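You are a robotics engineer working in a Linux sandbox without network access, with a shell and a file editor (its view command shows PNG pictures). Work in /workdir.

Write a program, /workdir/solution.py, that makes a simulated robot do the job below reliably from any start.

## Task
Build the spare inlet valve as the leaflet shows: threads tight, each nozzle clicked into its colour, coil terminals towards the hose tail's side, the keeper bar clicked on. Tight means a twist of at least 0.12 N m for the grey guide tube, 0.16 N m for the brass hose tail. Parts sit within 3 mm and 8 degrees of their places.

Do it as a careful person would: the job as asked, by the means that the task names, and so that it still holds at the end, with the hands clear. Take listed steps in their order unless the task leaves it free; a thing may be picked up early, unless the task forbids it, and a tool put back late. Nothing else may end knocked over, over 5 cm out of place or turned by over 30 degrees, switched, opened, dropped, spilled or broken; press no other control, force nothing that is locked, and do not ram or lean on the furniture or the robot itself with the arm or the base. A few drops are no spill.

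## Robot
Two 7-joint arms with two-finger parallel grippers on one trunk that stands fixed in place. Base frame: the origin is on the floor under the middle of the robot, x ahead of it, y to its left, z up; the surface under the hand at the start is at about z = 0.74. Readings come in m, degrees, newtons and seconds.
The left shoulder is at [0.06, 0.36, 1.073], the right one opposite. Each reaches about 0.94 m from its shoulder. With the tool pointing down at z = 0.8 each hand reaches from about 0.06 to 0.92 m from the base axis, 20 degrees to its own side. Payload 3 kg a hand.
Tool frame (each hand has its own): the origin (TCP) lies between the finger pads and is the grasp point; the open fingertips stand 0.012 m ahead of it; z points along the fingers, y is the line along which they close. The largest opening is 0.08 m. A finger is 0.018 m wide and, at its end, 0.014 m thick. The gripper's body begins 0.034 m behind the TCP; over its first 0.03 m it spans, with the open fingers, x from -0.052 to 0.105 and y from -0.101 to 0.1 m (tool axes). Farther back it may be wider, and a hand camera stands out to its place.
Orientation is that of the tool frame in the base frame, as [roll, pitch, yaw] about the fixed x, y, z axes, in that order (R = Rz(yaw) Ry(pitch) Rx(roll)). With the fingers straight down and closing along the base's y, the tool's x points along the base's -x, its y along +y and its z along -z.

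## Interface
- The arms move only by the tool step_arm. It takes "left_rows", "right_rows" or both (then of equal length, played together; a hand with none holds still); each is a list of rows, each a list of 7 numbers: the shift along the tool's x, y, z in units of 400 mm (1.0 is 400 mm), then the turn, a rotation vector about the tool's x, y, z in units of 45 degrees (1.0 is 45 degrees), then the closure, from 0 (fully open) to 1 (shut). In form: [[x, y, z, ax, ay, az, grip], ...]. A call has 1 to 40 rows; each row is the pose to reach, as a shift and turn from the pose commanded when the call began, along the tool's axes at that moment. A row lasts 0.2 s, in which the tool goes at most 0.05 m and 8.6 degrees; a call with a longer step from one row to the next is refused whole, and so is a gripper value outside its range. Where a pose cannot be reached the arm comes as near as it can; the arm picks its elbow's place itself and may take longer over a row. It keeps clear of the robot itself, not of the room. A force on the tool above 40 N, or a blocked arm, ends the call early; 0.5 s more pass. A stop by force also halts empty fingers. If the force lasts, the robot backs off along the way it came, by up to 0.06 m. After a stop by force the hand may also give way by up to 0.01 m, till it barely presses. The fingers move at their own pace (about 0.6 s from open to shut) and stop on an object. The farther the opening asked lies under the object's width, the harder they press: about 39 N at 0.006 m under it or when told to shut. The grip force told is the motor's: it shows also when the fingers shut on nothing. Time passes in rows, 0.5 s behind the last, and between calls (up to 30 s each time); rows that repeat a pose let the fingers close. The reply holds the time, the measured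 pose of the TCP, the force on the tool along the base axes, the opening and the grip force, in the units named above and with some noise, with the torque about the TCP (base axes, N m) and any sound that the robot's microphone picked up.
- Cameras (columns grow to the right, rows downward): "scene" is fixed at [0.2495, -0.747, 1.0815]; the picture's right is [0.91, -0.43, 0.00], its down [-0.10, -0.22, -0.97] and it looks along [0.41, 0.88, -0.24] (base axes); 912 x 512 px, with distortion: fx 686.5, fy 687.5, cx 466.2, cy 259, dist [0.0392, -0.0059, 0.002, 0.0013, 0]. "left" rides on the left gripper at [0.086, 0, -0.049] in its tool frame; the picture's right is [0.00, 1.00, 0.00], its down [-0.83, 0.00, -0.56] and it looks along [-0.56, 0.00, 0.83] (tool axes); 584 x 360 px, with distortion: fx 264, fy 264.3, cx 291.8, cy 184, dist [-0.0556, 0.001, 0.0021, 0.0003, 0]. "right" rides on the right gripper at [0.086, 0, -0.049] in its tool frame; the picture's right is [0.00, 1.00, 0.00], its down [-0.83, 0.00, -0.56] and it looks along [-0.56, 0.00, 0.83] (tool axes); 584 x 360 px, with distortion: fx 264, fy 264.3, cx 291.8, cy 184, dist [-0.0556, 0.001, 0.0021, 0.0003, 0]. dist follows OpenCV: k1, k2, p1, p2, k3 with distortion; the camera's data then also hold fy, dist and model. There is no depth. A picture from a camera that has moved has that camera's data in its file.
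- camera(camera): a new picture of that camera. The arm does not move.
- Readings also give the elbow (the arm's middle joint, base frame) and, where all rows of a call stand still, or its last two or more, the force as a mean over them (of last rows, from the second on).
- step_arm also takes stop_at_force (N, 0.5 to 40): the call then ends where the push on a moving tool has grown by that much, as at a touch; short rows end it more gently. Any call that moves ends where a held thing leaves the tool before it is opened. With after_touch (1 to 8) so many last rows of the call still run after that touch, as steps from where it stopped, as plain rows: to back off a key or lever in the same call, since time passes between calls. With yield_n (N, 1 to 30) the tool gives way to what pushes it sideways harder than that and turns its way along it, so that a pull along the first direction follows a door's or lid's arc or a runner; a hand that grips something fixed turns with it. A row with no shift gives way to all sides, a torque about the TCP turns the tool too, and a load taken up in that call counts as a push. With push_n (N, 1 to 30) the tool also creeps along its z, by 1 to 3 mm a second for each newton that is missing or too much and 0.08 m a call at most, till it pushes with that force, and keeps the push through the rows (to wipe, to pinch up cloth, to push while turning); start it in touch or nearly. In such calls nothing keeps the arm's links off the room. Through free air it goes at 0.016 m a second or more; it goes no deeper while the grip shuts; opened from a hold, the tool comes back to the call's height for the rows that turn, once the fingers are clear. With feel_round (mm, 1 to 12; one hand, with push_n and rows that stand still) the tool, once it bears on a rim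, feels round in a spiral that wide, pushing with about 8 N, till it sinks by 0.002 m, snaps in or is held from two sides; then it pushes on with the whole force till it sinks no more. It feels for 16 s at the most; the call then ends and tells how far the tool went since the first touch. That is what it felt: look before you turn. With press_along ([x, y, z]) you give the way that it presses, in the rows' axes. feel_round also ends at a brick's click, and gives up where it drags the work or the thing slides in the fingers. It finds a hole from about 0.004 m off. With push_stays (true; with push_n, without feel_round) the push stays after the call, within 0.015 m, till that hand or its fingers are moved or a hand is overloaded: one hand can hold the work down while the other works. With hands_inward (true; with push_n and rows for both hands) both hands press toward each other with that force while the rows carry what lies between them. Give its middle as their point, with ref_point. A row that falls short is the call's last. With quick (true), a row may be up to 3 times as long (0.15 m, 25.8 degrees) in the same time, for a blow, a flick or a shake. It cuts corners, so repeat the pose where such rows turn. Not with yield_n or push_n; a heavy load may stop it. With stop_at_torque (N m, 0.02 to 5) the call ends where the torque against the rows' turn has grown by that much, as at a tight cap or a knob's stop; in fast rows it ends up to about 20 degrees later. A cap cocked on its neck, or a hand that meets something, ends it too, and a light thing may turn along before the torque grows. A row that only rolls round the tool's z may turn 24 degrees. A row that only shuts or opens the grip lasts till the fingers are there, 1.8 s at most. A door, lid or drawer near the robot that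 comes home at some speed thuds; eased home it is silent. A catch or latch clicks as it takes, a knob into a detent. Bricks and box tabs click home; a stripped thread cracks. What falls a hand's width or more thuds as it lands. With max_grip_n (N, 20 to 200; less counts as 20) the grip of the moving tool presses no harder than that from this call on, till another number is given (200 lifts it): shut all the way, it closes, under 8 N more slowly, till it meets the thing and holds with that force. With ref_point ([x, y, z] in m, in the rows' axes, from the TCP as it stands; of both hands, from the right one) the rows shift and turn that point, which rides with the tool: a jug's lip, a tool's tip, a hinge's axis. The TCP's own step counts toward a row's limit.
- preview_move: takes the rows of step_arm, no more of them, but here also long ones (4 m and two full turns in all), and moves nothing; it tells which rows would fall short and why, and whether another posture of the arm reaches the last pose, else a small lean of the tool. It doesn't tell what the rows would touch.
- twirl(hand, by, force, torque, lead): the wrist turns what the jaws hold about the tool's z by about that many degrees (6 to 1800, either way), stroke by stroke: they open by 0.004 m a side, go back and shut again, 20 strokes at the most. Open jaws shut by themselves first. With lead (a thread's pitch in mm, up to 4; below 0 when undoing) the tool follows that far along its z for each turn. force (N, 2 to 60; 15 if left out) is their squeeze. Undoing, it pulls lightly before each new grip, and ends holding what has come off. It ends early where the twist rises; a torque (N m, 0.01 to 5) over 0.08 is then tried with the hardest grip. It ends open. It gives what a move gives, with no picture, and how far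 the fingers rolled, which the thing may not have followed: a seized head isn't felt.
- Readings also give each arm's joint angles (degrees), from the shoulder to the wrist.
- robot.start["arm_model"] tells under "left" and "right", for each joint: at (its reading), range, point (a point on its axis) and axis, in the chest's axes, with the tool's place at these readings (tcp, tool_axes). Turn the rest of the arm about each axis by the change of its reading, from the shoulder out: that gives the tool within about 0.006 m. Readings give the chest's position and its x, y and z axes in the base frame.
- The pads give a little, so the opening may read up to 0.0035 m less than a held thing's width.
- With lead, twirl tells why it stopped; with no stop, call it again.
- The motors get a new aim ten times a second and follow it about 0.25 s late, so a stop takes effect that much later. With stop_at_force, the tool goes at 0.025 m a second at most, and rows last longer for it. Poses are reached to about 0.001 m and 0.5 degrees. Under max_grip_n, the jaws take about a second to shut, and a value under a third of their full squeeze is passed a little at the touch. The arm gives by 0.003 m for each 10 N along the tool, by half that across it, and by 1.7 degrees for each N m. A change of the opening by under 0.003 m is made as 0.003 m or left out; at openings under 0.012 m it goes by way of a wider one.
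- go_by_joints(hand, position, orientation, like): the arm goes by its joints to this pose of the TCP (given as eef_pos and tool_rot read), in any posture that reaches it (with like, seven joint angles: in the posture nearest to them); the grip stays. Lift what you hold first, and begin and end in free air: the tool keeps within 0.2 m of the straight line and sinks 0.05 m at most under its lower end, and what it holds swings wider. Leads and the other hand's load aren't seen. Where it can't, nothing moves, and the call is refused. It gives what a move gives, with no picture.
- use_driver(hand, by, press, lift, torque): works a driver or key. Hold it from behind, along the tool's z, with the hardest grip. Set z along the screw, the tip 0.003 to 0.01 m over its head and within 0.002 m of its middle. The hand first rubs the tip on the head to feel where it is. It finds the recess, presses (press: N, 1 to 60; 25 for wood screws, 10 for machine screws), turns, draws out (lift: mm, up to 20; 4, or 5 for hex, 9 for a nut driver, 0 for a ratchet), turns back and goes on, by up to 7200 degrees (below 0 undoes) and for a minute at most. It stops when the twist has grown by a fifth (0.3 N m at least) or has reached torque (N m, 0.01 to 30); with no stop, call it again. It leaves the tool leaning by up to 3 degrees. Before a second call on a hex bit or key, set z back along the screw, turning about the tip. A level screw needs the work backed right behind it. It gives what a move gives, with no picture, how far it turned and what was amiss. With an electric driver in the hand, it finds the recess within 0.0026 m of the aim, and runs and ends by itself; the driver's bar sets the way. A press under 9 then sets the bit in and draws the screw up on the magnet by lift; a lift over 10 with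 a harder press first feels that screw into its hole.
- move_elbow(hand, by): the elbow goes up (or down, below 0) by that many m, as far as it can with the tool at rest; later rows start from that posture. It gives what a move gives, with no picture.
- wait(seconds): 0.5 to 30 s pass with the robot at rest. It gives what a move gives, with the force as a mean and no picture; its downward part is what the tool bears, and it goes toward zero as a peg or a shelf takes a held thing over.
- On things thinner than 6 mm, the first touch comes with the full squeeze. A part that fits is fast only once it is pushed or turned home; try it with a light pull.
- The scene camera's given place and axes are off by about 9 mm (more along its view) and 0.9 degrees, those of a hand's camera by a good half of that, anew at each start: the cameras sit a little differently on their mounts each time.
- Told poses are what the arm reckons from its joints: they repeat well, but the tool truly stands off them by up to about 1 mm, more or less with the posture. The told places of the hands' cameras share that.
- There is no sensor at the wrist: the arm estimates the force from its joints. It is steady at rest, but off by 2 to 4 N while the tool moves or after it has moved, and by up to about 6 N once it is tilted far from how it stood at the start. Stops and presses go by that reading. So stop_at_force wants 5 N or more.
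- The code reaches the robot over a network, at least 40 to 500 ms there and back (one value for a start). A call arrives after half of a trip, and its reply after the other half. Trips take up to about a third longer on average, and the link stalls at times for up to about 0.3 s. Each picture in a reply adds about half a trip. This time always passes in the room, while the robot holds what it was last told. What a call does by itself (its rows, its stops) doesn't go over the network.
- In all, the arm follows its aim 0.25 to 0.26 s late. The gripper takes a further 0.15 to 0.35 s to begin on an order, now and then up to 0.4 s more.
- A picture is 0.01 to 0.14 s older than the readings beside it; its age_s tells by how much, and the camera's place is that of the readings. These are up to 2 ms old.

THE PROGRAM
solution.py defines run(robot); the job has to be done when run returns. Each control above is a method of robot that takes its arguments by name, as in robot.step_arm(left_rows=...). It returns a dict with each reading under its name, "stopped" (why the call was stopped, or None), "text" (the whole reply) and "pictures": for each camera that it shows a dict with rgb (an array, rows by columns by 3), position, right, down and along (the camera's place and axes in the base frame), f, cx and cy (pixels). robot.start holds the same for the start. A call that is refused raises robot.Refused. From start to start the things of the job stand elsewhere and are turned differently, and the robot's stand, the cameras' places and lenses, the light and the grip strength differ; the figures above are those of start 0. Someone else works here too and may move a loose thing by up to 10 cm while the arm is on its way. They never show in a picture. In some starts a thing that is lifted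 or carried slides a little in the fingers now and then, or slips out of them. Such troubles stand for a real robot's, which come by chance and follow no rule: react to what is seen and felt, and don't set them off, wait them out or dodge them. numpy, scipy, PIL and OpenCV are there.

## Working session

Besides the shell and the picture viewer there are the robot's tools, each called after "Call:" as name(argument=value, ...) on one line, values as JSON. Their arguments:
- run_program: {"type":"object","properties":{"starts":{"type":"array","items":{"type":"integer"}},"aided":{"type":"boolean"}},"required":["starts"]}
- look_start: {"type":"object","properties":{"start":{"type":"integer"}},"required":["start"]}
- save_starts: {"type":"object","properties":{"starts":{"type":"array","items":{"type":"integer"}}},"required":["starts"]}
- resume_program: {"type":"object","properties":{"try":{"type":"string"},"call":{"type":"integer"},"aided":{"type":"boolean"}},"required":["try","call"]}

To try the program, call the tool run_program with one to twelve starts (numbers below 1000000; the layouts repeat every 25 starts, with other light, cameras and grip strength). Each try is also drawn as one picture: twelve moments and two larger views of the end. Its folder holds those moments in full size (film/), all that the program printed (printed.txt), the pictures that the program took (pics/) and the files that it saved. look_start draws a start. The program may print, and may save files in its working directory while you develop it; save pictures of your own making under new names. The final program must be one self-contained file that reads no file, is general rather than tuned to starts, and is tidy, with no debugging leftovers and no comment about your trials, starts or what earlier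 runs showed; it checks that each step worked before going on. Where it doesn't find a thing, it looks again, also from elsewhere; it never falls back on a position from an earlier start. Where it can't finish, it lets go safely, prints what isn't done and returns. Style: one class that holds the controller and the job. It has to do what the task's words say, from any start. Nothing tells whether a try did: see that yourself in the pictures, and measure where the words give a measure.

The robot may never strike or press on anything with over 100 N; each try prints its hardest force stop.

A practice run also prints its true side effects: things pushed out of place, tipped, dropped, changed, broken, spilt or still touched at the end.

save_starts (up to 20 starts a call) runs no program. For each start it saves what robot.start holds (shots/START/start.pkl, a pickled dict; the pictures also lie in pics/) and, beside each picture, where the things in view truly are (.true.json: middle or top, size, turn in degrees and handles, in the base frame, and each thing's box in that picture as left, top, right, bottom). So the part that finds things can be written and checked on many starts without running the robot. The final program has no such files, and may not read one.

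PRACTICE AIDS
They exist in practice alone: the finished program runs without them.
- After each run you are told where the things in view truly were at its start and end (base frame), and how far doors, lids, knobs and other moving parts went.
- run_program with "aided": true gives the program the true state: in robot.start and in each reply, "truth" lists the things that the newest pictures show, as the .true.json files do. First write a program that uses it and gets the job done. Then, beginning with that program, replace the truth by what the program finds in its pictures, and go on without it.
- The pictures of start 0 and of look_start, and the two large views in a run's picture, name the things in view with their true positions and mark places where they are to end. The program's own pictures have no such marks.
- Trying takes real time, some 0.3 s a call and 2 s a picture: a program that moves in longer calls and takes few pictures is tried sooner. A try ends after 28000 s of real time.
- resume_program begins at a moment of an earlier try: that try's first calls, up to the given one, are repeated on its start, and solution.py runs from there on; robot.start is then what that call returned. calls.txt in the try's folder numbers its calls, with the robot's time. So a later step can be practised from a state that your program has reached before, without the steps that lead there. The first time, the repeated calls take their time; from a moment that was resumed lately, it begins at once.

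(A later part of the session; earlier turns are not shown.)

```bash
cd /workdir; cat dev/p2.py
```

```text
# ---------------------------------------------------------------- reach and room

SHOULDER = np.array([60, 360, 1073])
HAND = [block((-27, 27), (-103, 103), (-50, -33)), block((-33, 33), (-103, 103), (-105, -50)),
        block((-54, -25), (-25, 25), (-95, -48)), block((25, 66), (-15, 15), (-100, -52)),
        block((66, 107), (-22, 22), (-85, -39)), block((-48, 48), (-48, 48), (-260, -105))]
HAND_SKIN, LEAFLET_SKIN = skin_of(HAND, 9), skin_of(LEAFLET, 9)
BODY_SKIN, BOARD_SKIN = skin_of(BODY), skin_of([BOARD])
FIXED_SKIN = np.vstack([skin_of(FIXTURES),
                        BOARD_SKIN[((BOARD_SKIN == BOARD.low) | (BOARD_SKIN == BOARD.high))[:, :2].any(1)]])
PAD = 2.2
SPINS = np.array([turn(Z, degrees) for degrees in range(0, 360, 15)])
FINE_SPINS = np.array([*SPINS, *(turn(Z, half + more) for half in (0, 180) for more in (-10, -5, 5, 10))])
LEANS = np.array([0, -5, 5, -10, 10, -15, 15, -22, 22, -30, 30])
ATTITUDES = np.array([turn(Z, yaw) @ turn(Y, pitch) @ turn(X, roll) @ DOWN for yaw in range(0, 360, 10)
                      for pitch in (0, -8, 8, *range(-35, -14, 4), *range(15, 36, 4)) for roll in (0, -7, 7, -14, 14)])


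def across(vectors, axes):
    """The unit vectors at right angles to the axes that come nearest to the vectors."""
    return unit(vectors - (vectors * axes).sum(-1, keepdims=True) * axes)


def posture(hand, tools):
    """For each tool pose, roughly: the span from shoulder to wrist, the wrist's bend and its roll from mid-range."""
    tools = np.asarray(tools)
    along = tools[..., :3, 2]
    flange = tools[..., :3, 3] - 207 * along - SHOULDER * [1, SIDE[hand], 1]
    hinge = level = unit(np.cross(Z, flange))
    for _ in range(3):
        wrist = flange - 88 * unit(np.cross(along, hinge))
        span = norm(wrist, axis=-1, keepdims=True)
        dip = np.radians(12) + np.arccos(np.minimum((span ** 2 + 393 ** 2 - 327 ** 2) / (2 * 393 * span), 1))
        forearm = np.cos(dip) * unit(wrist) + np.sin(dip) * across(-Z, unit(wrist))
        hinge = np.cross(forearm, along)
        bend = np.arctan2(np.minimum(3 * (hinge * level).sum(-1), norm(hinge, axis=-1)), (forearm * along).sum(-1))
        hinge *= np.sign(bend)[..., None]
    x, y, _ = np.moveaxis((hinge[..., None] * tools[..., :3, :3]).sum(-2), -1, 0)
    return span[..., 0], np.degrees(bend), wrapped(45 - SIDE[hand] * np.degrees(np.arctan2(x, y)))


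def strain(hand, tools):
    """For each tool pose, a cost that grows near the arm's limits and is infinite beyond them."""
    span, bend, roll = posture(hand, tools)
    excess = np.maximum([(span - 690) / 12, (22 - bend) / 8, (abs(roll) - 90) / 35], 0)
    return np.where((span < 715) & (bend > 4) & (abs(roll) < 150), (excess ** 2).sum(0), np.inf)


def gap_to(points, shape, tool):
    """The least gap, up to 10 mm, between the points and a shape that rides on the tool."""
    local = (points - tool[:3, 3]) @ tool[:3, :3]
    local = local[local[:, 2] < 22]
    least = 10
    for solid in shape:
        near = local[(abs(local[:, 0] - (solid.low[0] + solid.high[0]) / 2) < (solid.high[0] - solid.low[0]) / 2 + 10)
                     & (local[:, 2] < solid.high[2] + 10)]
        least = distance([solid], near).min(initial=least)
    return least


def crowding(tool, opening, points, board):
    """A cost that grows as the gripper comes near the points or the ground, and is infinite where it touches."""
    shape = fingers(opening) + HAND
    if headroom(carry(tool, corners_of(shape)), board) < 0.4:
        return np.inf
    gap = gap_to(points, shape, tool)
    return max(6 - gap, 0) ** 2 / 4 if gap > 1 else np.inf


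def grasps(heights, pitches, spins):
    """Tool poses in a part's frame that close square to its axis, each with a cost.

    At pitch 0 the tool comes from the part's top; at 90 from its side, with the camera towards the foot.
    """
    poses = [spins @ shift(z=height) @ turn(Y, -pitch) @ DOWN @ shift(z=-PAD)
             for height in heights for pitch in pitches]
    return np.concatenate(poses), np.repeat(np.arange(len(heights)), len(pitches) * len(spins)) * 1.0


def leaning(hand, point, degrees):
    """The turn that leans an upright tool at the point back towards its shoulder."""
    return turn(unit(np.cross(point - SHOULDER * [1, SIDE[hand], 1], Z)), degrees)


def rough_grasps(part):
    """Tool poses in a part's frame that close on it any way round, each with a cost."""
    attitudes, poses, costs = turn(Z, bearing(part.pose[:3, 2])) @ ATTITUDES, [], []
    for share, aside in itertools.product(np.linspace(0, 1, 9), (0, -4, 4, -8, 8)):
        spot = carry(part.pose, share * part.kind.length * Z)
        tools = inv(part.pose) @ shift(*spot) @ attitudes @ shift(aside, 0, -PAD)
        askew = np.degrees(np.arcsin(np.minimum(abs(tools[:, 2, 1]), 1)))
        poses.append(tools)
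        costs.append(np.minimum(askew, 95 - askew) / 6 + abs(aside) / 4 + abs(share - 0.5) * 4)
    return np.concatenate(poses), np.concatenate(costs)


def bite(kind, grasp):
    """The width of the part between the pads, the middle of that width and the length on which both pads bear."""
    local = carry(inv(grasp), kind.skin)
    local = local[(abs(local[:, 0]) < 9) & (local[:, 2] > -6) & (local[:, 2] < 12)]
    if not len(local):
        return 0, 0, 0
    ys = local[:, 1]
    bearing_on = [local[(edge < 0.6) & (local[:, 2] < 9.6), ::2] for edge in (ys - ys.min(), ys.max() - ys)]
    return np.ptp(ys), (ys.min() + ys.max()) / 2, min(norm(np.ptp(spots, axis=0)) if len(spots) else 0
                                                      for spots in bearing_on)


def fits_part(kind, grasp, width):
    """Whether the gripper touches nothing of the part but its grip."""
    return gap_to(kind.skin, fingers(width + 4) + HAND, grasp) > 1.1


def slant(tools):
    """The angle between each tool's axis and straight down."""
    return np.degrees(np.arccos(np.clip(-tools[..., 2, 2], -1, 1)))


def corners_of(shape):
    return np.vstack([solid.corners for solid in shape])


def lowest(shape, pose):
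    return carry(pose, corners_of(shape))[:, 2].min()


def meeting_attitude(giver, giving, taking):
    """How to turn a part so that the two grasps on it face each other, each leaning in from its own side."""
    apart = unit(giving[:3, 2] - taking[:3, 2])
    down = across(giving[:3, 2] + taking[:3, 2] + (giving[:3, 0] + taking[:3, 0]) / 4, apart)
    attitude = np.eye(4)
    inward = -SIDE[giver] * Y
    attitude[:3, :3] = np.transpose([inward, -Z, np.cross(inward, -Z)]) @ [apart, down, np.cross(apart, down)]
    return attitude


def glide(hand, start, end, pace, turning=8):
    """Poses from start to end, at most a pace apart, that roll the way round which the last joint allows."""
    swing = unit(np.cross(start[:3, 2], end[:3, 2])) * angle(start[:3, 2], end[:3, 2])
    rest = bearing((inv(turn(swing) @ start) @ end)[:3, 0])
    ways = []
    for roll in sorted((rest, rest - 360, rest + 360), key=abs):
        count = int(max(norm(end[:3, 3] - start[:3, 3]) / pace, np.hypot(norm(swing), roll) / turning)) + 1
        ways.append([nudged(start @ turn(Z, share * roll), share * np.r_[end[:3, 3] - start[:3, 3], swing])
                     for share in np.arange(1, count + 1) / count])
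        if abs(np.diff(posture(hand, [start] + ways[-1])[2])).max() < 120:
            return ways[-1]
    return ways[0]


def thinned(poses, pace):
    """As few of the poses as keep each step within the pace and 8 degrees."""
    kept = [poses[0]]
    for pose, following in zip(poses[1:], poses[2:]):
        step = offset(kept[-1], following)
        if norm(step[:3]) > pace or norm(step[3:]) > 8.2:
            kept.append(pose)
    return kept + [poses[-1]]


def cells_of(points):
    return tuple(np.clip((points[..., k] - low) / 2, 0, 649).astype(int) for k, low in enumerate((100, -650)))


def relief(points, margin):
    """A map of the heights that keep a margin from the table and from the points on it."""
    heights = np.full((650, 650), points[:, 2].min(), np.float32)
    np.maximum.at(heights, cells_of(points), points[:, 2])
    return cv2.dilate(heights, cv2.getStructuringElement(cv2.MORPH_ELLIPSE, (margin + 1, margin + 1))) + margin


def lifts(heights, poses, skin):
    """How far each pose has to rise for a skin that rides on it to clear the map of heights."""
    clouds = (carry(np.float32(pose), skin) for pose in poses)
    return np.array([(heights[cells_of(points)] - points[:, 2]).max() for points in clouds])


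def gripper_skin(opening):
    return np.float32(np.vstack([skin_of(fingers(opening), 5), HAND_SKIN]))


def risk(board, points):
    """How bad a fall from each point would be: worse from higher up and near the table's edge."""
    x, _, z = carry(inv(board), points).T
    return np.maximum(z + 11, 0) * (1 + 3 * np.exp((TABLE_EDGE - x) / 60))


def course(hand, start, goal, heights, skin, board, hug):
    """Poses over the heights from above the start to above the goal, on the lowest of some bowed ways."""
    straight = np.array([start] + glide(hand, start, goal, 4, 2))
    shares = np.linspace(0, np.pi, len(straight))[:, None]
    aside, best = np.cross(Z, goal[:3, 3] - start[:3, 3]), (np.inf, straight)
    for bow, wave in itertools.product((0, 0.12, -0.12, 0.25, -0.25, 0.4, -0.4), (0, 0.12, -0.12) if hug else [0]):
        poses = straight.copy()
        poses[:, :3, 3] += (bow * np.sin(shares) + wave * np.sin(2 * shares)) * aside
        way = np.r_[0, np.cumsum(np.maximum(norm(np.diff(poses[:, :2, 3], axis=0), axis=1), 2))]
        rise = lifts(heights, poses, skin)
        rise[[0, -1]] = np.maximum(rise[[0, -1]], 0)
        levels = poses[:, 2, 3] + (rise if hug else np.maximum(rise, 0))
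        poses[:, 2, 3] = (levels - np.maximum(abs(way - way[:, None]) - 4, 0)).max(1)
        cost = way[-1] * ((risk(board, poses[:, :3, 3]) + 2 * np.minimum(strain(hand, poses), 200)).mean() + 10)
        best = min(best, (cost, poses), key=lambda option: option[0])
    return list(best[1])
```

```bash
cd /workdir; sed -n 345,520p dev/p1.py
```

```text
def edge_terms(view, shape, pose, screens, reach):
    """A shape's visible edge points, with the pull that the picture has on each.

    Returns the points, the pixels that each moves per millimetre, its offset and its weight.
    """
    points, ways = outline(shape, carry(inv(pose), eye_of(view)[:3, 3]))
    points, ways = carry(pose, points), ways @ pose[:3, :3].T
    keep = in_sight(view, points, [(shape, pose), *screens])
    points, ways, pixels = points[keep], ways[keep], project(view, points[keep])
    if not len(points):
        return points, points, np.zeros(0), np.zeros(0)
    normals = (project(view, points + 0.1 * ways) - pixels)[:, ::-1] * [1, -1]
    normals /= norm(normals, axis=1, keepdims=True) + 1e-12
    pulls = np.transpose([((project(view, points + 0.01 * axis) - pixels) * normals).sum(1) * 100
                          for axis in np.eye(3)])
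    offsets, weights = edge_offsets(view, pixels, normals, reach)
    return points, pulls, offsets, weights / (1 + (offsets / (0.3 * reach)) ** 2)


def levers(points, pulls, origin):
    """Pixels per step of nudged() for points that turn about the origin."""
    return np.c_[pulls, np.radians(np.cross(points - origin, pulls))]


def rough_board(views, height):
    """The valve's frame from the smallest rectangle round the mat."""
    spots = []
    for view in views:
        mat = cv2.morphologyEx(np.uint8(view.bits & MAT > 0) & open_pixels(view, grow=10),
                               cv2.MORPH_OPEN, np.ones((7, 7)))
        contours = [c[:, 0] for c in cv2.findContours(mat, cv2.RETR_EXTERNAL, cv2.CHAIN_APPROX_NONE)[0]]
        if contours:
            spots.append(on_plane(view, max(contours, key=cv2.contourArea), height)[:, :2])
    if not spots:
        return None
    middle, size, yaw = cv2.minAreaRect(np.float32(np.vstack(spots)))
    if abs(min(size) - 2 * MAT_HALF[0]) > 60 or abs(max(size) - 2 * MAT_HALF[1]) > 90:
        return None
    yaw = (yaw + 90 * (size[0] > size[1]) + 90) % 180 - 90
    return shift(*middle, height) @ turn(Z, yaw) @ shift(*-MAT_MIDDLE)


def calibrate_on_mat(views, board):
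    """Moves one camera's mount until the mat's border is a true rectangle in all of its views."""
    mount, told = views[0].mount, views[0].mount.copy()

    def beyond(view, pixels, frame):
        spots = carry(inv(frame), on_plane(view, pixels, frame[2, 3]))[:, :2]
        return (abs(spots - MAT_MIDDLE) - MAT_HALF).max(1)

    borders = []
    for view in views:
        mat = cv2.morphologyEx(np.uint8(view.bits & MAT > 0), cv2.MORPH_OPEN, np.ones((3, 3)))
        contours = cv2.findContours(mat, cv2.RETR_EXTERNAL, cv2.CHAIN_APPROX_NONE)[0]
        pixels = np.vstack([c[::3, 0] for c in contours if len(c) > 150] or [np.zeros((0, 2), int)])
        clear = cv2.erode(open_pixels(view, grow=14), np.ones((5, 5)), borderValue=0)
        borders.append(pixels[(clear[pixels[:, 1], pixels[:, 0]] > 0) & (abs(beyond(view, pixels, board)) < 30)])

    grains = [abs(beyond(view, pixels + [1, 0], board) - beyond(view, pixels, board)
                  + 1j * (beyond(view, pixels + [0, 1], board) - beyond(view, pixels, board))) + 0.1
              for view, pixels in zip(views, borders)]

    def placed(values):
        mount[:] = nudged(told, values[:6])
        return nudged(board, np.r_[values[6:8], 0, 0, 0, values[8]])

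    def misfit(values):
        frame = placed(values)
        misses = [beyond(view, pixels, frame) / grain + values[9]
                  for view, pixels, grain in zip(views, borders, grains)]
        return np.concatenate(misses + [values[:6] / [10, 10, 10, 1, 1, 1]])

    values = np.zeros(10)
    for scale in (8, 2, 0.7):
        values = least_squares(misfit, values, loss="cauchy", f_scale=scale).x
    if DBG: print(values[9])
    return placed(values)


def calibrate_on_body(views, body, reaches=(6, 5, 4, 3, 3, 2, 2, 2, 1.5, 1.5, 1.5)):
    """Refines one camera's mount and the body's pose on the edges of the body and the finger pads."""
    mount = views[0].mount
    damping = np.diag([0.5] * 3 + [5] * 3 + [0.5] * 3 + [1e9, 1e9, 5])
    for reach in reaches:
        slopes, offsets, weights = [], [], []
        for view in views:
            jaws = [(fingers(view.opening), view.tool)]
            for shape, pose, screens in ((BODY, body, jaws), (pads(view.opening), view.tool, [])):
                points, pulls, found, trust = edge_terms(view, shape, pose, screens, reach)
                own = -levers(carry(inv(view.tool), points), pulls @ view.tool[:3, :3], mount[:3, 3])
                slopes.append(np.c_[own, levers(points, pulls, body[:3, 3]) * (shape is BODY)])
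                offsets.append(found)
                weights.append(trust * (1 if shape is BODY else 0.3))
        slopes, offsets, weights = np.vstack(slopes), np.concatenate(offsets), np.concatenate(weights)
        step = np.linalg.solve(slopes.T @ (slopes * weights[:, None]) + damping, slopes.T @ (weights * offsets))
        mount[:] = nudged(mount, step[:6])
        body = nudged(body, step[6:])
    return body, weights.mean()


def refine(shape, guess, sights, doubt, reaches=(2.5, 2, 1.5, 1.5, 1.5), frame=None):
    """Fits a pose to the edges in some (view, screens) pairs, within a doubt along and about a frame's axes.

    Returns the pose and how well the edges bear it out, from 0 to 1.
    """
    moved = frame = shift(*guess[:3, 3]) if frame is None else frame
    axes = np.kron(np.eye(2), frame[:3, :3])
    pose, stiffness = guess, axes / np.square(doubt) @ axes.T
    for reach in reaches:
        points, pulls, offsets, weights = map(np.concatenate, zip(*[
            edge_terms(view, shape, pose, screens, reach) for view, screens in sights]))
        if len(points) < 12:
            return pose, 0.0
        slopes = levers(points, pulls, moved[:3, 3])
        moved = nudged(moved, np.linalg.solve(slopes.T @ (slopes * weights[:, None]) + stiffness,
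                                              slopes.T @ (weights * offsets) - stiffness @ offset(frame, moved)))
        pose = moved @ inv(frame) @ guess
    return pose, weights.mean()


def sights_of(views, things):
    return [(view, [(fingers(view.opening), view.tool), *things]) for view in views]


def mimics(things, colour):
    """The solids among the things that could be taken for something of a colour."""
    return [([solid], pose) for shape, pose in things for solid in shape
            if solid.colour & (WARM if colour & WARM else colour)]


def window(view, things, point, colour):
    """A view, with the pixels in which none of the things hides or mimics something of a colour at a point."""
    ends = np.array([point, point + 5 * unit(eye_of(view)[:3, 3] - point)])
    nearer = [([solid], pose) for shape, pose in things for solid in shape
              if np.diff(distance([solid], carry(inv(pose), ends))) < 0]
    return view, open_pixels(view, nearer + mimics(things, colour), grow=1)


def cover(kind, poses, windows, cell, moves=np.zeros((1, 3))):
    """How well a shape covers its colours in some (view, clear pixels) pairs.

    Returns the right less the wrong area for each pose and each move of it, and the whole area for each pose.
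    """
    shape, poses = [solid for solid in kind.shape if solid.colour], np.asarray(poses)
    turns, places = poses[:, :3, :3].transpose(0, 2, 1), poses[:, None, :3, 3]
    middles = np.array([(solid.low + solid.high) / 2 for solid in shape]) @ turns + places
    middle = middles.mean((0, 1))
    colours = np.array(list({solid.colour for solid in shape}), np.uint16)
    weights = np.where(colours == kind.colour, 1, 0.6)
    scores, areas = np.zeros((len(poses), len(moves))), np.zeros((len(poses), 2))
    for view, clear in windows:
        eye = eye_of(view)
        zoom = max((middle - eye[:3, 3]) @ eye[:3, 2], 30) / view.lens[0, 0] / cell
        outlines = [zoom * project(view, solid.corners @ turns + places) for solid in shape]
        every = np.concatenate(outlines, 1).reshape(-1, 2)
        low = every.min(0)
        size = np.minimum(np.ptp(every, axis=0), 250).astype(int) + 2
        slides = zoom * (project(view, middle + moves) - project(view, middle))
        rim = int(min(abs(slides).max(), 100)) + 1
        crop = np.c_[np.eye(2) * zoom, rim - low], tuple(size + 2 * rim)
        bits, seen = (cv2.warpAffine(layer, *crop, flags=cv2.INTER_NEAREST) for layer in (view.bits, clear))
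        gains = np.float32(np.where(bits[..., None] & colours, weights, -0.6 * weights) * seen[..., None])
        for n, order in enumerate(np.argsort(-norm(middles - eye[:3, 3], axis=2))):
            canvas = np.zeros(size[::-1], np.uint16)
            for k in order:
                hull = cv2.convexHull(np.int32(8 * (outlines[k][n] - low)))
                cv2.fillConvexPoly(canvas, hull, shape[k].colour, cv2.LINE_8, 3)
            matches = cv2.matchTemplate(gains, np.float32(canvas[..., None] == colours), cv2.TM_CCORR)
            scores[n] += cv2.remap(matches, np.float32(slides + rim)[None], None, cv2.INTER_LINEAR)[0]
            main = (canvas == kind.colour) & (seen[rim:-rim, rim:-rim] > 0)
            areas[n] += np.count_nonzero(bits[rim:-rim, rim:-rim][main] & kind.colour), main.sum()
    return scores * cell ** 2, areas[:, 0] / np.maximum(areas[:, 1], 60 / cell ** 2)


def share_covered(kind, pose, windows):
    """The area by which the pictures bear a part's colours out, and which share of the part that is."""
```

```bash
cd /workdir; sed -n 1,390p dev/p3.py
```

```text
# ---------------------------------------------------------------- the job

def seats_of(kinds, x, ys, entry, rest, home):
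    """Places in the valve, with the heights of a part's foot: clear above it, first resting, and home."""
    return [Record(kind=kind, x=x, y=y, entry=entry, rest=rest, home=home, done=False, checked=False, faults=0)
            for kind, y in zip(kinds, ys)]


def station(hand, x, y, z, yaw):
    """A pose with the tool down, given for the left hand and mirrored for the right."""
    return shift(x, SIDE[hand] * y, z) @ turn(Z, SIDE[hand] * yaw) @ DOWN


TIGHT = {TAIL.name: 0.16, TUBE.name: 0.12}
CLICKING = [kind.name for kind in (*NOZZLES, BAR)]
PEEKS = [shift(0, 40, -50), shift(0, -40, -50), shift(0, 40, -95)]
RETREAT = 70
SURVEY = [(520, 220, 990, 0), (720, 260, 970, 0), (660, 400, 970, -90), (660, 130, 950, -90)]
SEARCHES = [[(770, 330, 920, 0), (800, 230, 920, 70), (620, 300, 920, 50), (690, 100, 920, 20), (520, 90, 920, -20)],
            [(790, 450, 900, -60), (560, 450, 900, -50), (500, 330, 900, 30), (580, 220, 900, -130),
             (770, 170, 900, -70), (610, 60, 890, -45), (680, 200, 890, -100)]]


class ValveBuilder:
    """Controls both arms and their cameras, and builds the valve."""

    def __init__(self, robot):
        self.robot, self.reading = robot, robot.start
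        self.aim = {hand: self.tool(hand) for hand in SIDE}
        self.opening = {hand: self.width(hand) for hand in SIDE}
        self.held, self.clicked = dict.fromkeys(SIDE), False
        self.cameras = {}
        for hand in SIDE:
            told = inv(self.tool(hand)) @ camera_pose(robot.start["pictures"][hand])
            self.cameras[hand] = Record(told=told, mount=told.copy(), white=None)
        self.board = self.body = self.leaflet = None
        self.parts, self.steps, self.misses = [], [], []

    # ------------------------------------------------------------ arms

    def tool(self, hand):
        pose = shift(*1000 * np.asarray(self.reading[hand + "_eef_pos"]))
        pose[:3, :3] = Rotation.from_euler("xyz", self.reading[hand + "_tool_rot"], degrees=True).as_matrix()
        return pose

    def width(self, hand):
        return 1000 * self.reading[hand + "_gripper_width"]

    def push(self, hand):
        return norm(self.reading[hand + "_contact_force"])

    def play(self, paths, **options):
        """Runs each hand through its list of up to 40 poses. Returns why that stopped early, or None."""
        count, rows = max(map(len, paths.values())), {}
        for hand, path in paths.items():
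            steps = [offset(np.eye(4), inv(self.aim[hand]) @ pose) for pose in (path + path[-1:] * count)[:count]]
            closure = float(np.clip(1 - self.opening[hand] / 80, 0, 1))
            rows[hand + "_rows"] = [[*step[:3] / 400, *step[3:] / 45, closure] for step in steps]
        self.reading = self.robot.step_arm(**rows, **options)
        self.clicked |= any(sound in str(self.reading.get("heard")) for sound in ("snap", "click"))
        for hand, path in paths.items():
            miss, free = offset(path[-1], self.tool(hand)), self.push(hand) < 6
            if self.reading["stopped"] or "push_n" in options or free and norm(miss) > 2.5:
                self.aim[hand] = self.tool(hand)
            else:
                self.aim[hand] = nudged(path[-1], 0.3 * miss * free)
        for hand, hold in self.held.items():
            if hold and (self.width(hand) < 2.5 or not hold.rough and abs(self.width(hand) - hold.width) > 3):
                raise RuntimeError(f"the {hold.part.kind.name} slipped in the {hand} hand")
        return self.reading["stopped"]

    def follow(self, hand, poses):
        """Goes through the poses in free air."""
        while poses:
            leg, poses = poses[:40], poses[40:]
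            stopped = self.play({hand: leg})
            if not stopped and norm(offset(self.tool(hand), leg[-1])) > 2.5:
                stopped = self.play({hand: glide(hand, self.aim[hand], leg[-1], 10)[:40]})
            if stopped or norm(offset(self.tool(hand), leg[-1])) > 8:
                raise RuntimeError(f"the {hand} hand did not get where it was sent ({stopped or 'out of reach'})")
            poses = poses and glide(hand, self.aim[hand], poses[0], 40) + poses[1:]

    def move(self, hand, goal, pace=20):
        self.follow(hand, glide(hand, self.aim[hand], goal, pace) + [goal])

    def feel(self, hand, goal, force=6, pace=2):
        """Goes straight to the goal, or till it touches something. Returns how far short it stopped."""
        pace = max(pace, norm(goal[:3, 3] - self.aim[hand][:3, 3]) / 39)
        self.play({hand: glide(hand, self.aim[hand], goal, pace)}, stop_at_force=force)
        return norm(goal[:3, 3] - self.tool(hand)[:3, 3])

    def grip(self, hand, opening):
        self.opening[hand] = opening
        if self.play({hand: [self.aim[hand]]}):
            self.play({hand: [self.aim[hand]]})

    def clutter(self, but=None):
        """Points on all that is known on the table and not in a hand."""
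        gone = [id(but)] + [id(hold.part) for hold in self.held.values() if hold]
        return np.vstack([carry(self.board, FIXED_SKIN), carry(self.body, BODY_SKIN), carry(self.leaflet, LEAFLET_SKIN)]
                         + [carry(part.pose, part.kind.skin) for part in self.parts if id(part) not in gone])

    def heights(self, margin):
        return relief(np.vstack([self.clutter(), carry(self.board, BOARD_SKIN)]), margin)

    def travel(self, hand, goal):
        """Goes over the things on the table to a pose. A part is carried low and slowly, so that it can't fall far."""
        hold, start = self.held[hand], self.aim[hand]
        skin = gripper_skin(max(self.opening[hand], self.width(hand)))
        if hold:
            skin = np.vstack([skin, carry(inv(hold.grasp), hold.part.kind.skin[::3])], dtype=np.float32)
            heights, pace = self.heights(6) + 4, 14
        else:
            heights, pace = np.maximum(self.heights(14), self.board[2, 3] + 70), 40
        way = thinned(course(hand, start, goal, heights, skin, self.board, hug=bool(hold)), pace)
        self.follow(hand, glide(hand, start, way[0], pace) + way + glide(hand, way[-1], goal, min(pace / 2, 11)) + [goal])

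    def twisted(self, hand):
        """How far the arm's two rolling joints have strayed from the posture with the elbow up."""
        return abs(np.array(self.reading[hand + "_joint angles"])[[2, 4]]).max()

    def park(self, hand):
        """Takes an empty hand out of the way, with its elbow up."""
        goal = station(hand, 480, 470, 960, 0)
        if self.twisted(hand) > 100:
            self.feel(hand, shift(z=max(960 - self.aim[hand][2, 3], 0)) @ self.aim[hand], force=20, pace=10)
        elif norm(offset(self.aim[hand], goal)) > 10:
            self.travel(hand, goal)
        if self.twisted(hand) > 30 and self.aim[hand][2, 3] > 890:
            self.reading = self.robot.go_by_joints(hand=hand, position=list(goal[:3, 3] / 1000),
                                                   orientation=[180, 0, 180], like=[-15, -10, 0, 148, 0, 42, -15])
            self.aim[hand] = self.tool(hand)

    # ------------------------------------------------------------ seeing

    def look(self, hand):
        picture, camera, tool = self.robot.camera(camera=hand)["pictures"][hand], self.cameras[hand], self.tool(hand)
        tool[:3, :3] = camera_pose(picture)[:3, :3] @ camera.told[:3, :3].T
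        rgb, lens = straightened(picture)
        if camera.white is None:
            camera.white = table_colour(rgb)
        return Record(hand=hand, tool=tool, mount=camera.mount, lens=lens, rgb=rgb, opening=self.width(hand),
                      smooth=cv2.GaussianBlur(rgb, (0, 0), 0.5), bits=colour_bits(rgb, camera.white), white=camera.white)

    def things(self, but=None):
        """The shape and pose of everything known on the table."""
        fixed = [(BODY, self.body), (LEAFLET, self.leaflet)] + [([solid], self.board) for solid in FIXTURES]
        return fixed + [(part.kind.shape, part.pose) for part in self.parts if part is not but]

    def obstacles(self, point, but):
        """Points on everything that a gripper near the point could touch."""
        points = self.clutter(but)
        reach = norm(points[:, :2] - point[:2], axis=1)
        return points[(reach < 70) | ((reach < 200) & (points[:, 2] > point[2] - 25))]

    def sweep(self):
        """Wide pictures of the table from both hands."""
        views, aside = [], 20 * np.sin(len(self.misses) * np.array([1, 2, 0, 3]))
        self.opening = dict.fromkeys(SIDE, 80)
        for place in SURVEY:
            goals = {hand: station(hand, *place + aside) for hand in SIDE}
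            if self.play({hand: glide(hand, self.aim[hand], goal, 45) + [goal] * 2 for hand, goal in goals.items()}):
                raise RuntimeError("the arms were stopped while looking round")
            views += [self.look(hand) for hand in SIDE]
        return views

    def tour(self, hand, tools):
        """Pictures from one hand at some poses, each moved where needed to be within reach and clear of things."""
        self.park(OTHER[hand])
        self.opening[hand], views = 80, []
        for tool in tools:
            while np.isinf(strain(hand, tool)) and tool[0, 3] > 500:
                tool = shift(-8, 8 * np.sign(SIDE[hand] * SHOULDER[1] - tool[1, 3])) @ tool
            self.travel(hand, shift(z=max(lifts(self.heights(14), [tool], gripper_skin(80))[0], 0)) @ tool)
            views.append(self.look(hand))
        return views

    def valve_views(self, hand):
        return self.tour(hand, [self.body @ station(hand, x, y, 129, yaw)
                                for x, y, yaw in ((-25, 0, -80), (-45, -20, 0), (-25, -20, 60))])

    def survey(self):
        """Finds the valve, calibrates both cameras on it and finds the parts."""
        for camera in self.cameras.values():
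            camera.mount[:] = camera.told
        views = self.sweep()
        board = rough_board(views, 751)
        if board is None:
            raise RuntimeError("the work board was not found")
        boards = {hand: calibrate_on_mat([view for view in views if view.hand == hand], board) for hand in SIDE}
        self.board = self.body = boards["left"]
        self.leaflet = find_leaflet(views, self.board)
        if self.leaflet is None:
            self.leaflet = self.board @ shift(125, 0, -11) @ turn(Y, LEAFLET_LEAN)
        for hand in ("right", "left"):
            wide = [view for view in views if view.hand == hand][-1]
            views += self.valve_views(hand)
            boards[hand], support = calibrate_on_body([wide] + views[-3:], boards[hand])
            if DBG: print("body", hand, boards[hand][:3, 3], support)
        if norm(offset(boards["left"], boards["right"])) > 3:
            raise RuntimeError("the two cameras disagree on the valve body's place")
        self.board = self.body = nudged(boards["left"], offset(boards["left"], boards["right"]) / 2)
        self.steps = [seats_of([STRAINER], INLET_X, [0], 46, 22, 22), seats_of([TAIL], INLET_X, [0], 60, 29, 23.3),
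                      seats_of([PLUNGER] * 4, 0, ROW, 46, 28, 28), seats_of([TUBE] * 4, 0, ROW, 66, 28.5, 24.3),
                      seats_of(port_nozzles(views, self.body), PORT_X, ROW, 45, 31, 25.5),
                      seats_of([COIL] * 4, 0, ROW, 91, 39.3, 39.3), seats_of([BAR], 0, [0], 91, 71, 69.5)]
        self.take_stock(views)

    def missing(self):
        """The names of the parts that the valve needs and that have not been found."""
        needed = Counter(seat.kind.name for step in self.steps for seat in step)
        return list(needed - Counter(part.kind.name for part in self.parts))

    def take_stock(self, views):
        """Finds the loose parts in the pictures, and looks from more places while one is missing."""
        for places in [[]] + SEARCHES:
            for hand in SIDE if places else []:
                views = views + self.tour(hand, [station(hand, *place) for place in places])
            self.parts = [part for part in self.parts if part.seat]
            self.parts += find_parts(views, self.things(), self.board)
            if DBG: print("missing", self.missing())
            if not self.missing():
                break
        for seat in itertools.chain(*self.steps):
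            home = self.seat_poses(seat)[0]
            for part in self.parts:
                if (part.kind is seat.kind and not part.seat and tilt_of(part.pose) < 15
                        and norm(offset(home, part.pose)[:3] * [1, 1, 0.5]) < 4
                        and not any(other.seat is seat for other in self.parts)):
                    part.seat, part.pose = seat, home if part.kind.name in TIGHT else part.pose

    def viewpoint(self, hand, part, hover):
        """A pose from which the camera sees the part from another side than it does from the hover pose."""
        middle, mount = middle_of(part.kind, part.pose), self.cameras[hand].mount
        points, things, best = self.obstacles(middle, part), self.things(part), (np.inf, hover @ shift(0, 40, -40))
        for lean, spin, gap in itertools.product((0, 15, 30), SPINS, (100, 62)):
            tool = shift(*middle) @ leaning(hand, middle, lean) @ spin @ DOWN @ shift(z=-gap)
            eyes = [(pose @ mount)[:3, 3] for pose in (tool, hover)]
            cost = strain(hand, tool) + lean / 10 + (max(45 - angle(eyes[0] - middle, eyes[1] - middle), 0) / 10) ** 2
            cost += abs(posture(hand, tool)[2] - posture(hand, hover)[2]) / 60 + abs(gap - 62) / 20
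            if part.kind is COIL:
                cost += min(abs(bearing(-carry(inv(part.pose), eye))) / 20 for eye in eyes) ** 2
            if cost < best[0]:
                cost += crowding(shift(z=-15) @ tool, self.opening[hand], points, self.board)
                best = min(best, (cost + 8 * hidden_share(part, things, eyes[0]), tool), key=lambda option: option[0])
        return best[1]

    def inspect(self, hand, part, hover):
        """Measures a loose part's pose from close by, and ends at the hover pose."""
        views, kind, middle = [], part.kind, middle_of(part.kind, part.pose)
        for tool in (self.viewpoint(hand, part, hover), hover):
            self.travel(hand, tool)
            views.append(self.look(hand))
        things = self.things(part)
        found = identify([kind], middle, [window(view, things, middle, kind.colour) for view in views],
                         things, self.board, [part.pose])
        if found is None:
            raise RuntimeError(f"the {kind.name} is not where it was")
        if DBG: print("inspect", found.share, found.support, offset(part.pose, found.pose), [label_vote(view, found.pose) for view in views if kind is COIL])
        part.pose = found.pose
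        if kind is COIL and sum(label_vote(view, part.pose) for view in views) < -0.1:
            part.pose = part.pose @ COIL_OVER

    def measure_body(self):
        """Measures the body anew, since it has play in its cradle. Returns the pictures taken."""
        hand = min(SIDE, key=lambda hand: norm(self.aim[hand][:2, 3] - self.body[:2, 3]))
        views = self.valve_views(hand)
        sights, doubt = sights_of(views, self.things()[1:]), [3, 3, 0.01, 1e-3, 1e-3, 2]
        body, support = max((refine(BODY, self.body, sights, doubt, (*wide, 2.5, 2, 1.5, 1.5, 1.5))
                             for wide in ((), (9, 7, 6, 5, 4, 3))), key=lambda fit: fit[1])
        if DBG: print("review body", offset(self.body, body)[[0, 1, 5]], support)
        if support < 0.28:
            raise RuntimeError("the valve body has left its place")
        for part in self.parts:
            if part.seat:
                part.pose = body @ inv(self.body) @ part.pose
        self.body = body
        return views

    def review(self, seats):
        """Looks at the parts in these seats. One that is off its place is set right, one that is gone is sought."""
        views = self.measure_body()
        for part in [part for part in self.parts if any(part.seat is seat for seat in seats)]:
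            kind, seat, sights = part.kind, part.seat, sights_of(views, self.things(part))
            pose, support = refine([solid for solid in kind.shape if seat.home + solid.high[2] > 36], part.pose,
                                   sights, [1, 1, 2, 3, 3, 8 if kind is COIL else 1], (4, 3, 2.5, 2, 1.5, 1.5))
            share, miss = share_shown(kind.shape, part.pose, kind.colour, sights), offset(part.pose, pose)
            if DBG: print(kind.name[:4], miss, share, support, [round(float(label_vote(view, pose)), 2) for view in views if kind is COIL])
            if share < 0.2 or share < 0.6 and support < 0.3:
                seat.done, part.seat = False, None
            elif norm(miss[:3]) > 2.8 or abs(miss[5]) > 6:
                seat.faults += 1
                seat.done = seat.faults > 2
                part.pose = part.pose if seat.done or kind.name in TIGHT else pose
            seat.checked = seat.done
        if gone := [seat for seat in seats if not any(part.seat is seat for part in self.parts)]:
            raise RuntimeError(f"a {gone[0].kind.name} is not in its seat")

    # ------------------------------------------------------------ planning

    def try_grasp(self, hand, part, grasp, points, rough):
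        """A hold on a part near the grasp, with the best opening and clear of the ground, or None."""
        width, middle, _ = bite(part.kind, grasp)
        if not 0 < width < 62 or abs(middle) > 0.6 and not rough:
            return None
        best = Record(cost=np.inf)
        for slack, drag, price in [(10, 0, 0), (5, 0, 2)] + [(26, 8, 1), (26, -8, 1)] * (part.kind is BAR):
            tool = part.pose @ grasp @ shift(y=middle + drag)
            short = max(0.6 - headroom(carry(tool, corners_of(fingers(width + slack))), self.board), 0) / -tool[2, 2]
            if short < 9 and price < best.cost:
                cost = price + (short / 4) ** 2 + crowding(tool @ shift(z=-short), width + slack, points, self.board)
                if cost < best.cost:
                    best = Record(hand=hand, part=part, grasp=grasp @ shift(0, middle, -short), width=width,
                                  slack=slack, drag=drag, rough=rough, cost=cost, giver=None)
        if np.isfinite(best.cost):
            final, _, length = bite(part.kind, best.grasp)
            if final > width - 0.7 and length > 1.5 and fits_part(part.kind, best.grasp, width):
                best.cost += max(5 - length, 0) / 2
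                return best
        return None

    def picks(self, part, rough=False):
        """The holds on a loose part, cheapest first: by its top if it stands, else by its foot, or any rough one."""
        kind, tilt, middle = part.kind, tilt_of(part.pose), middle_of(part.kind, part.pose)
        first = turn(Z, bearing(part.pose[2, :3]) if tilt > 5 and (tilt > 45 or kind is not COIL) else 0)
        points, holds = self.obstacles(middle, part), []
        for hand in SIDE:
            if rough:
                poses, costs = rough_grasps(part)
            elif tilt < 45:
                poses, costs = grasps([kind.top], LEANS, first @ SPINS)
                costs += slant(poses) / 8
            else:
                poses, costs = grasps(kind.foot, LEANS + tilt, first @ FINE_SPINS)
            tools = part.pose @ poses
            costs += np.where(slant(tools) < 38, slant(tools) / 12, np.inf) + 6 * abs(tools[:, 2, 1])
            costs += strain(hand, tools) + abs(posture(hand, tools)[2] - posture(hand, self.aim[hand])[2]) / 100
            costs += norm(self.aim[hand][:3, 3] - middle) / 250
            for miss in self.misses:
                alike = np.exp(-norm(tools[:, :3, :3] - miss[:3, :3], axis=(1, 2)) ** 2 / 0.2)
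                costs += (norm(tools[:, :3, 3] - miss[:3, 3], axis=1) < 15) * (2 + 8 * alike)
            least, ranks = np.inf, np.linspace(0, 1, 9000, endpoint=False) ** 2 * np.isfinite(costs).sum()
            for k in np.argsort(costs)[np.unique(np.int32(ranks))]:
                if costs[k] >= least + (10 if tilt < 45 and not rough else 1.5):
                    break
                if hold := self.try_grasp(hand, part, poses[k], points, rough):
                    hold.cost += costs[k]
                    least = min(least, hold.cost)
                    holds.append(hold)
        return sorted(holds, key=lambda hold: hold.cost)

    def setting(self, hold, poses, points):
        """The cost of the best of some poses in which to let go of a held part, and that pose."""
        tools = np.array(poses) @ hold.grasp
        costs = strain(hold.hand, tools) + abs(posture(hold.hand, tools)[2] - 45) / 200
        best = np.inf, None
        for k in np.argsort(costs):
            if costs[k] < best[0]:
                cost = costs[k] + crowding(tools[k], hold.width + 7, points, self.board)
                best = (cost, poses[k]) if cost < best[0] else best
        return best

    def seat_poses(self, seat):
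        return [self.body @ shift(seat.x, seat.y, seat.home) @ turn(Z, degrees) for degrees in seat.kind.turns]

    def spare_poses(self, part, upright):
        """Poses on the freest spot of the mat that both hands reach: upright, or lying with the top away."""
        spots = carry(self.board, [(x, y, 0) for x in range(-135, 80, 10) for y in range(-270, 280, 10)])
        points = self.clutter(part)
        free = KDTree(points[points[:, 2] > self.board[2, 3] + 1, :2]).query(spots[:, :2])[0]
        reach = np.hypot(spots[:, 0] - SHOULDER[0], abs(spots[:, 1]) + SHOULDER[1])
        spot = spots[np.argmax(np.minimum(free, 55) - np.maximum(reach - 760, 0) - reach / 100)]
        if upright:
            return list(shift(*spot) @ SPINS)
        lying = turn(Z, -bearing(part.pose[:3, 2])) @ shift(*-middle_of(part.kind, part.pose)) @ part.pose
        lying = shift(z=1 - lowest(part.kind.shape, lying)) @ lying
        return [shift(*spot) @ turn(Z, yaw) @ lying for yaw in range(-60, 61, 15)]

    def best_route(self, holds, poses, price, seat=None):
        """The cheapest of some holds on a part, together with one of the poses to set it in."""
        best = Record(cost=np.inf)
        points = self.obstacles(poses[0][:3, 3], holds[0].part) if holds else None
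        for hold in holds:
            if price + hold.cost < best.cost:
                cost, pose = self.setting(hold, poses, points)
                if price + hold.cost + cost < best.cost:
                    best = Record(cost=price + hold.cost + cost, hold=hold, pose=pose, seat=seat)
        return best
```

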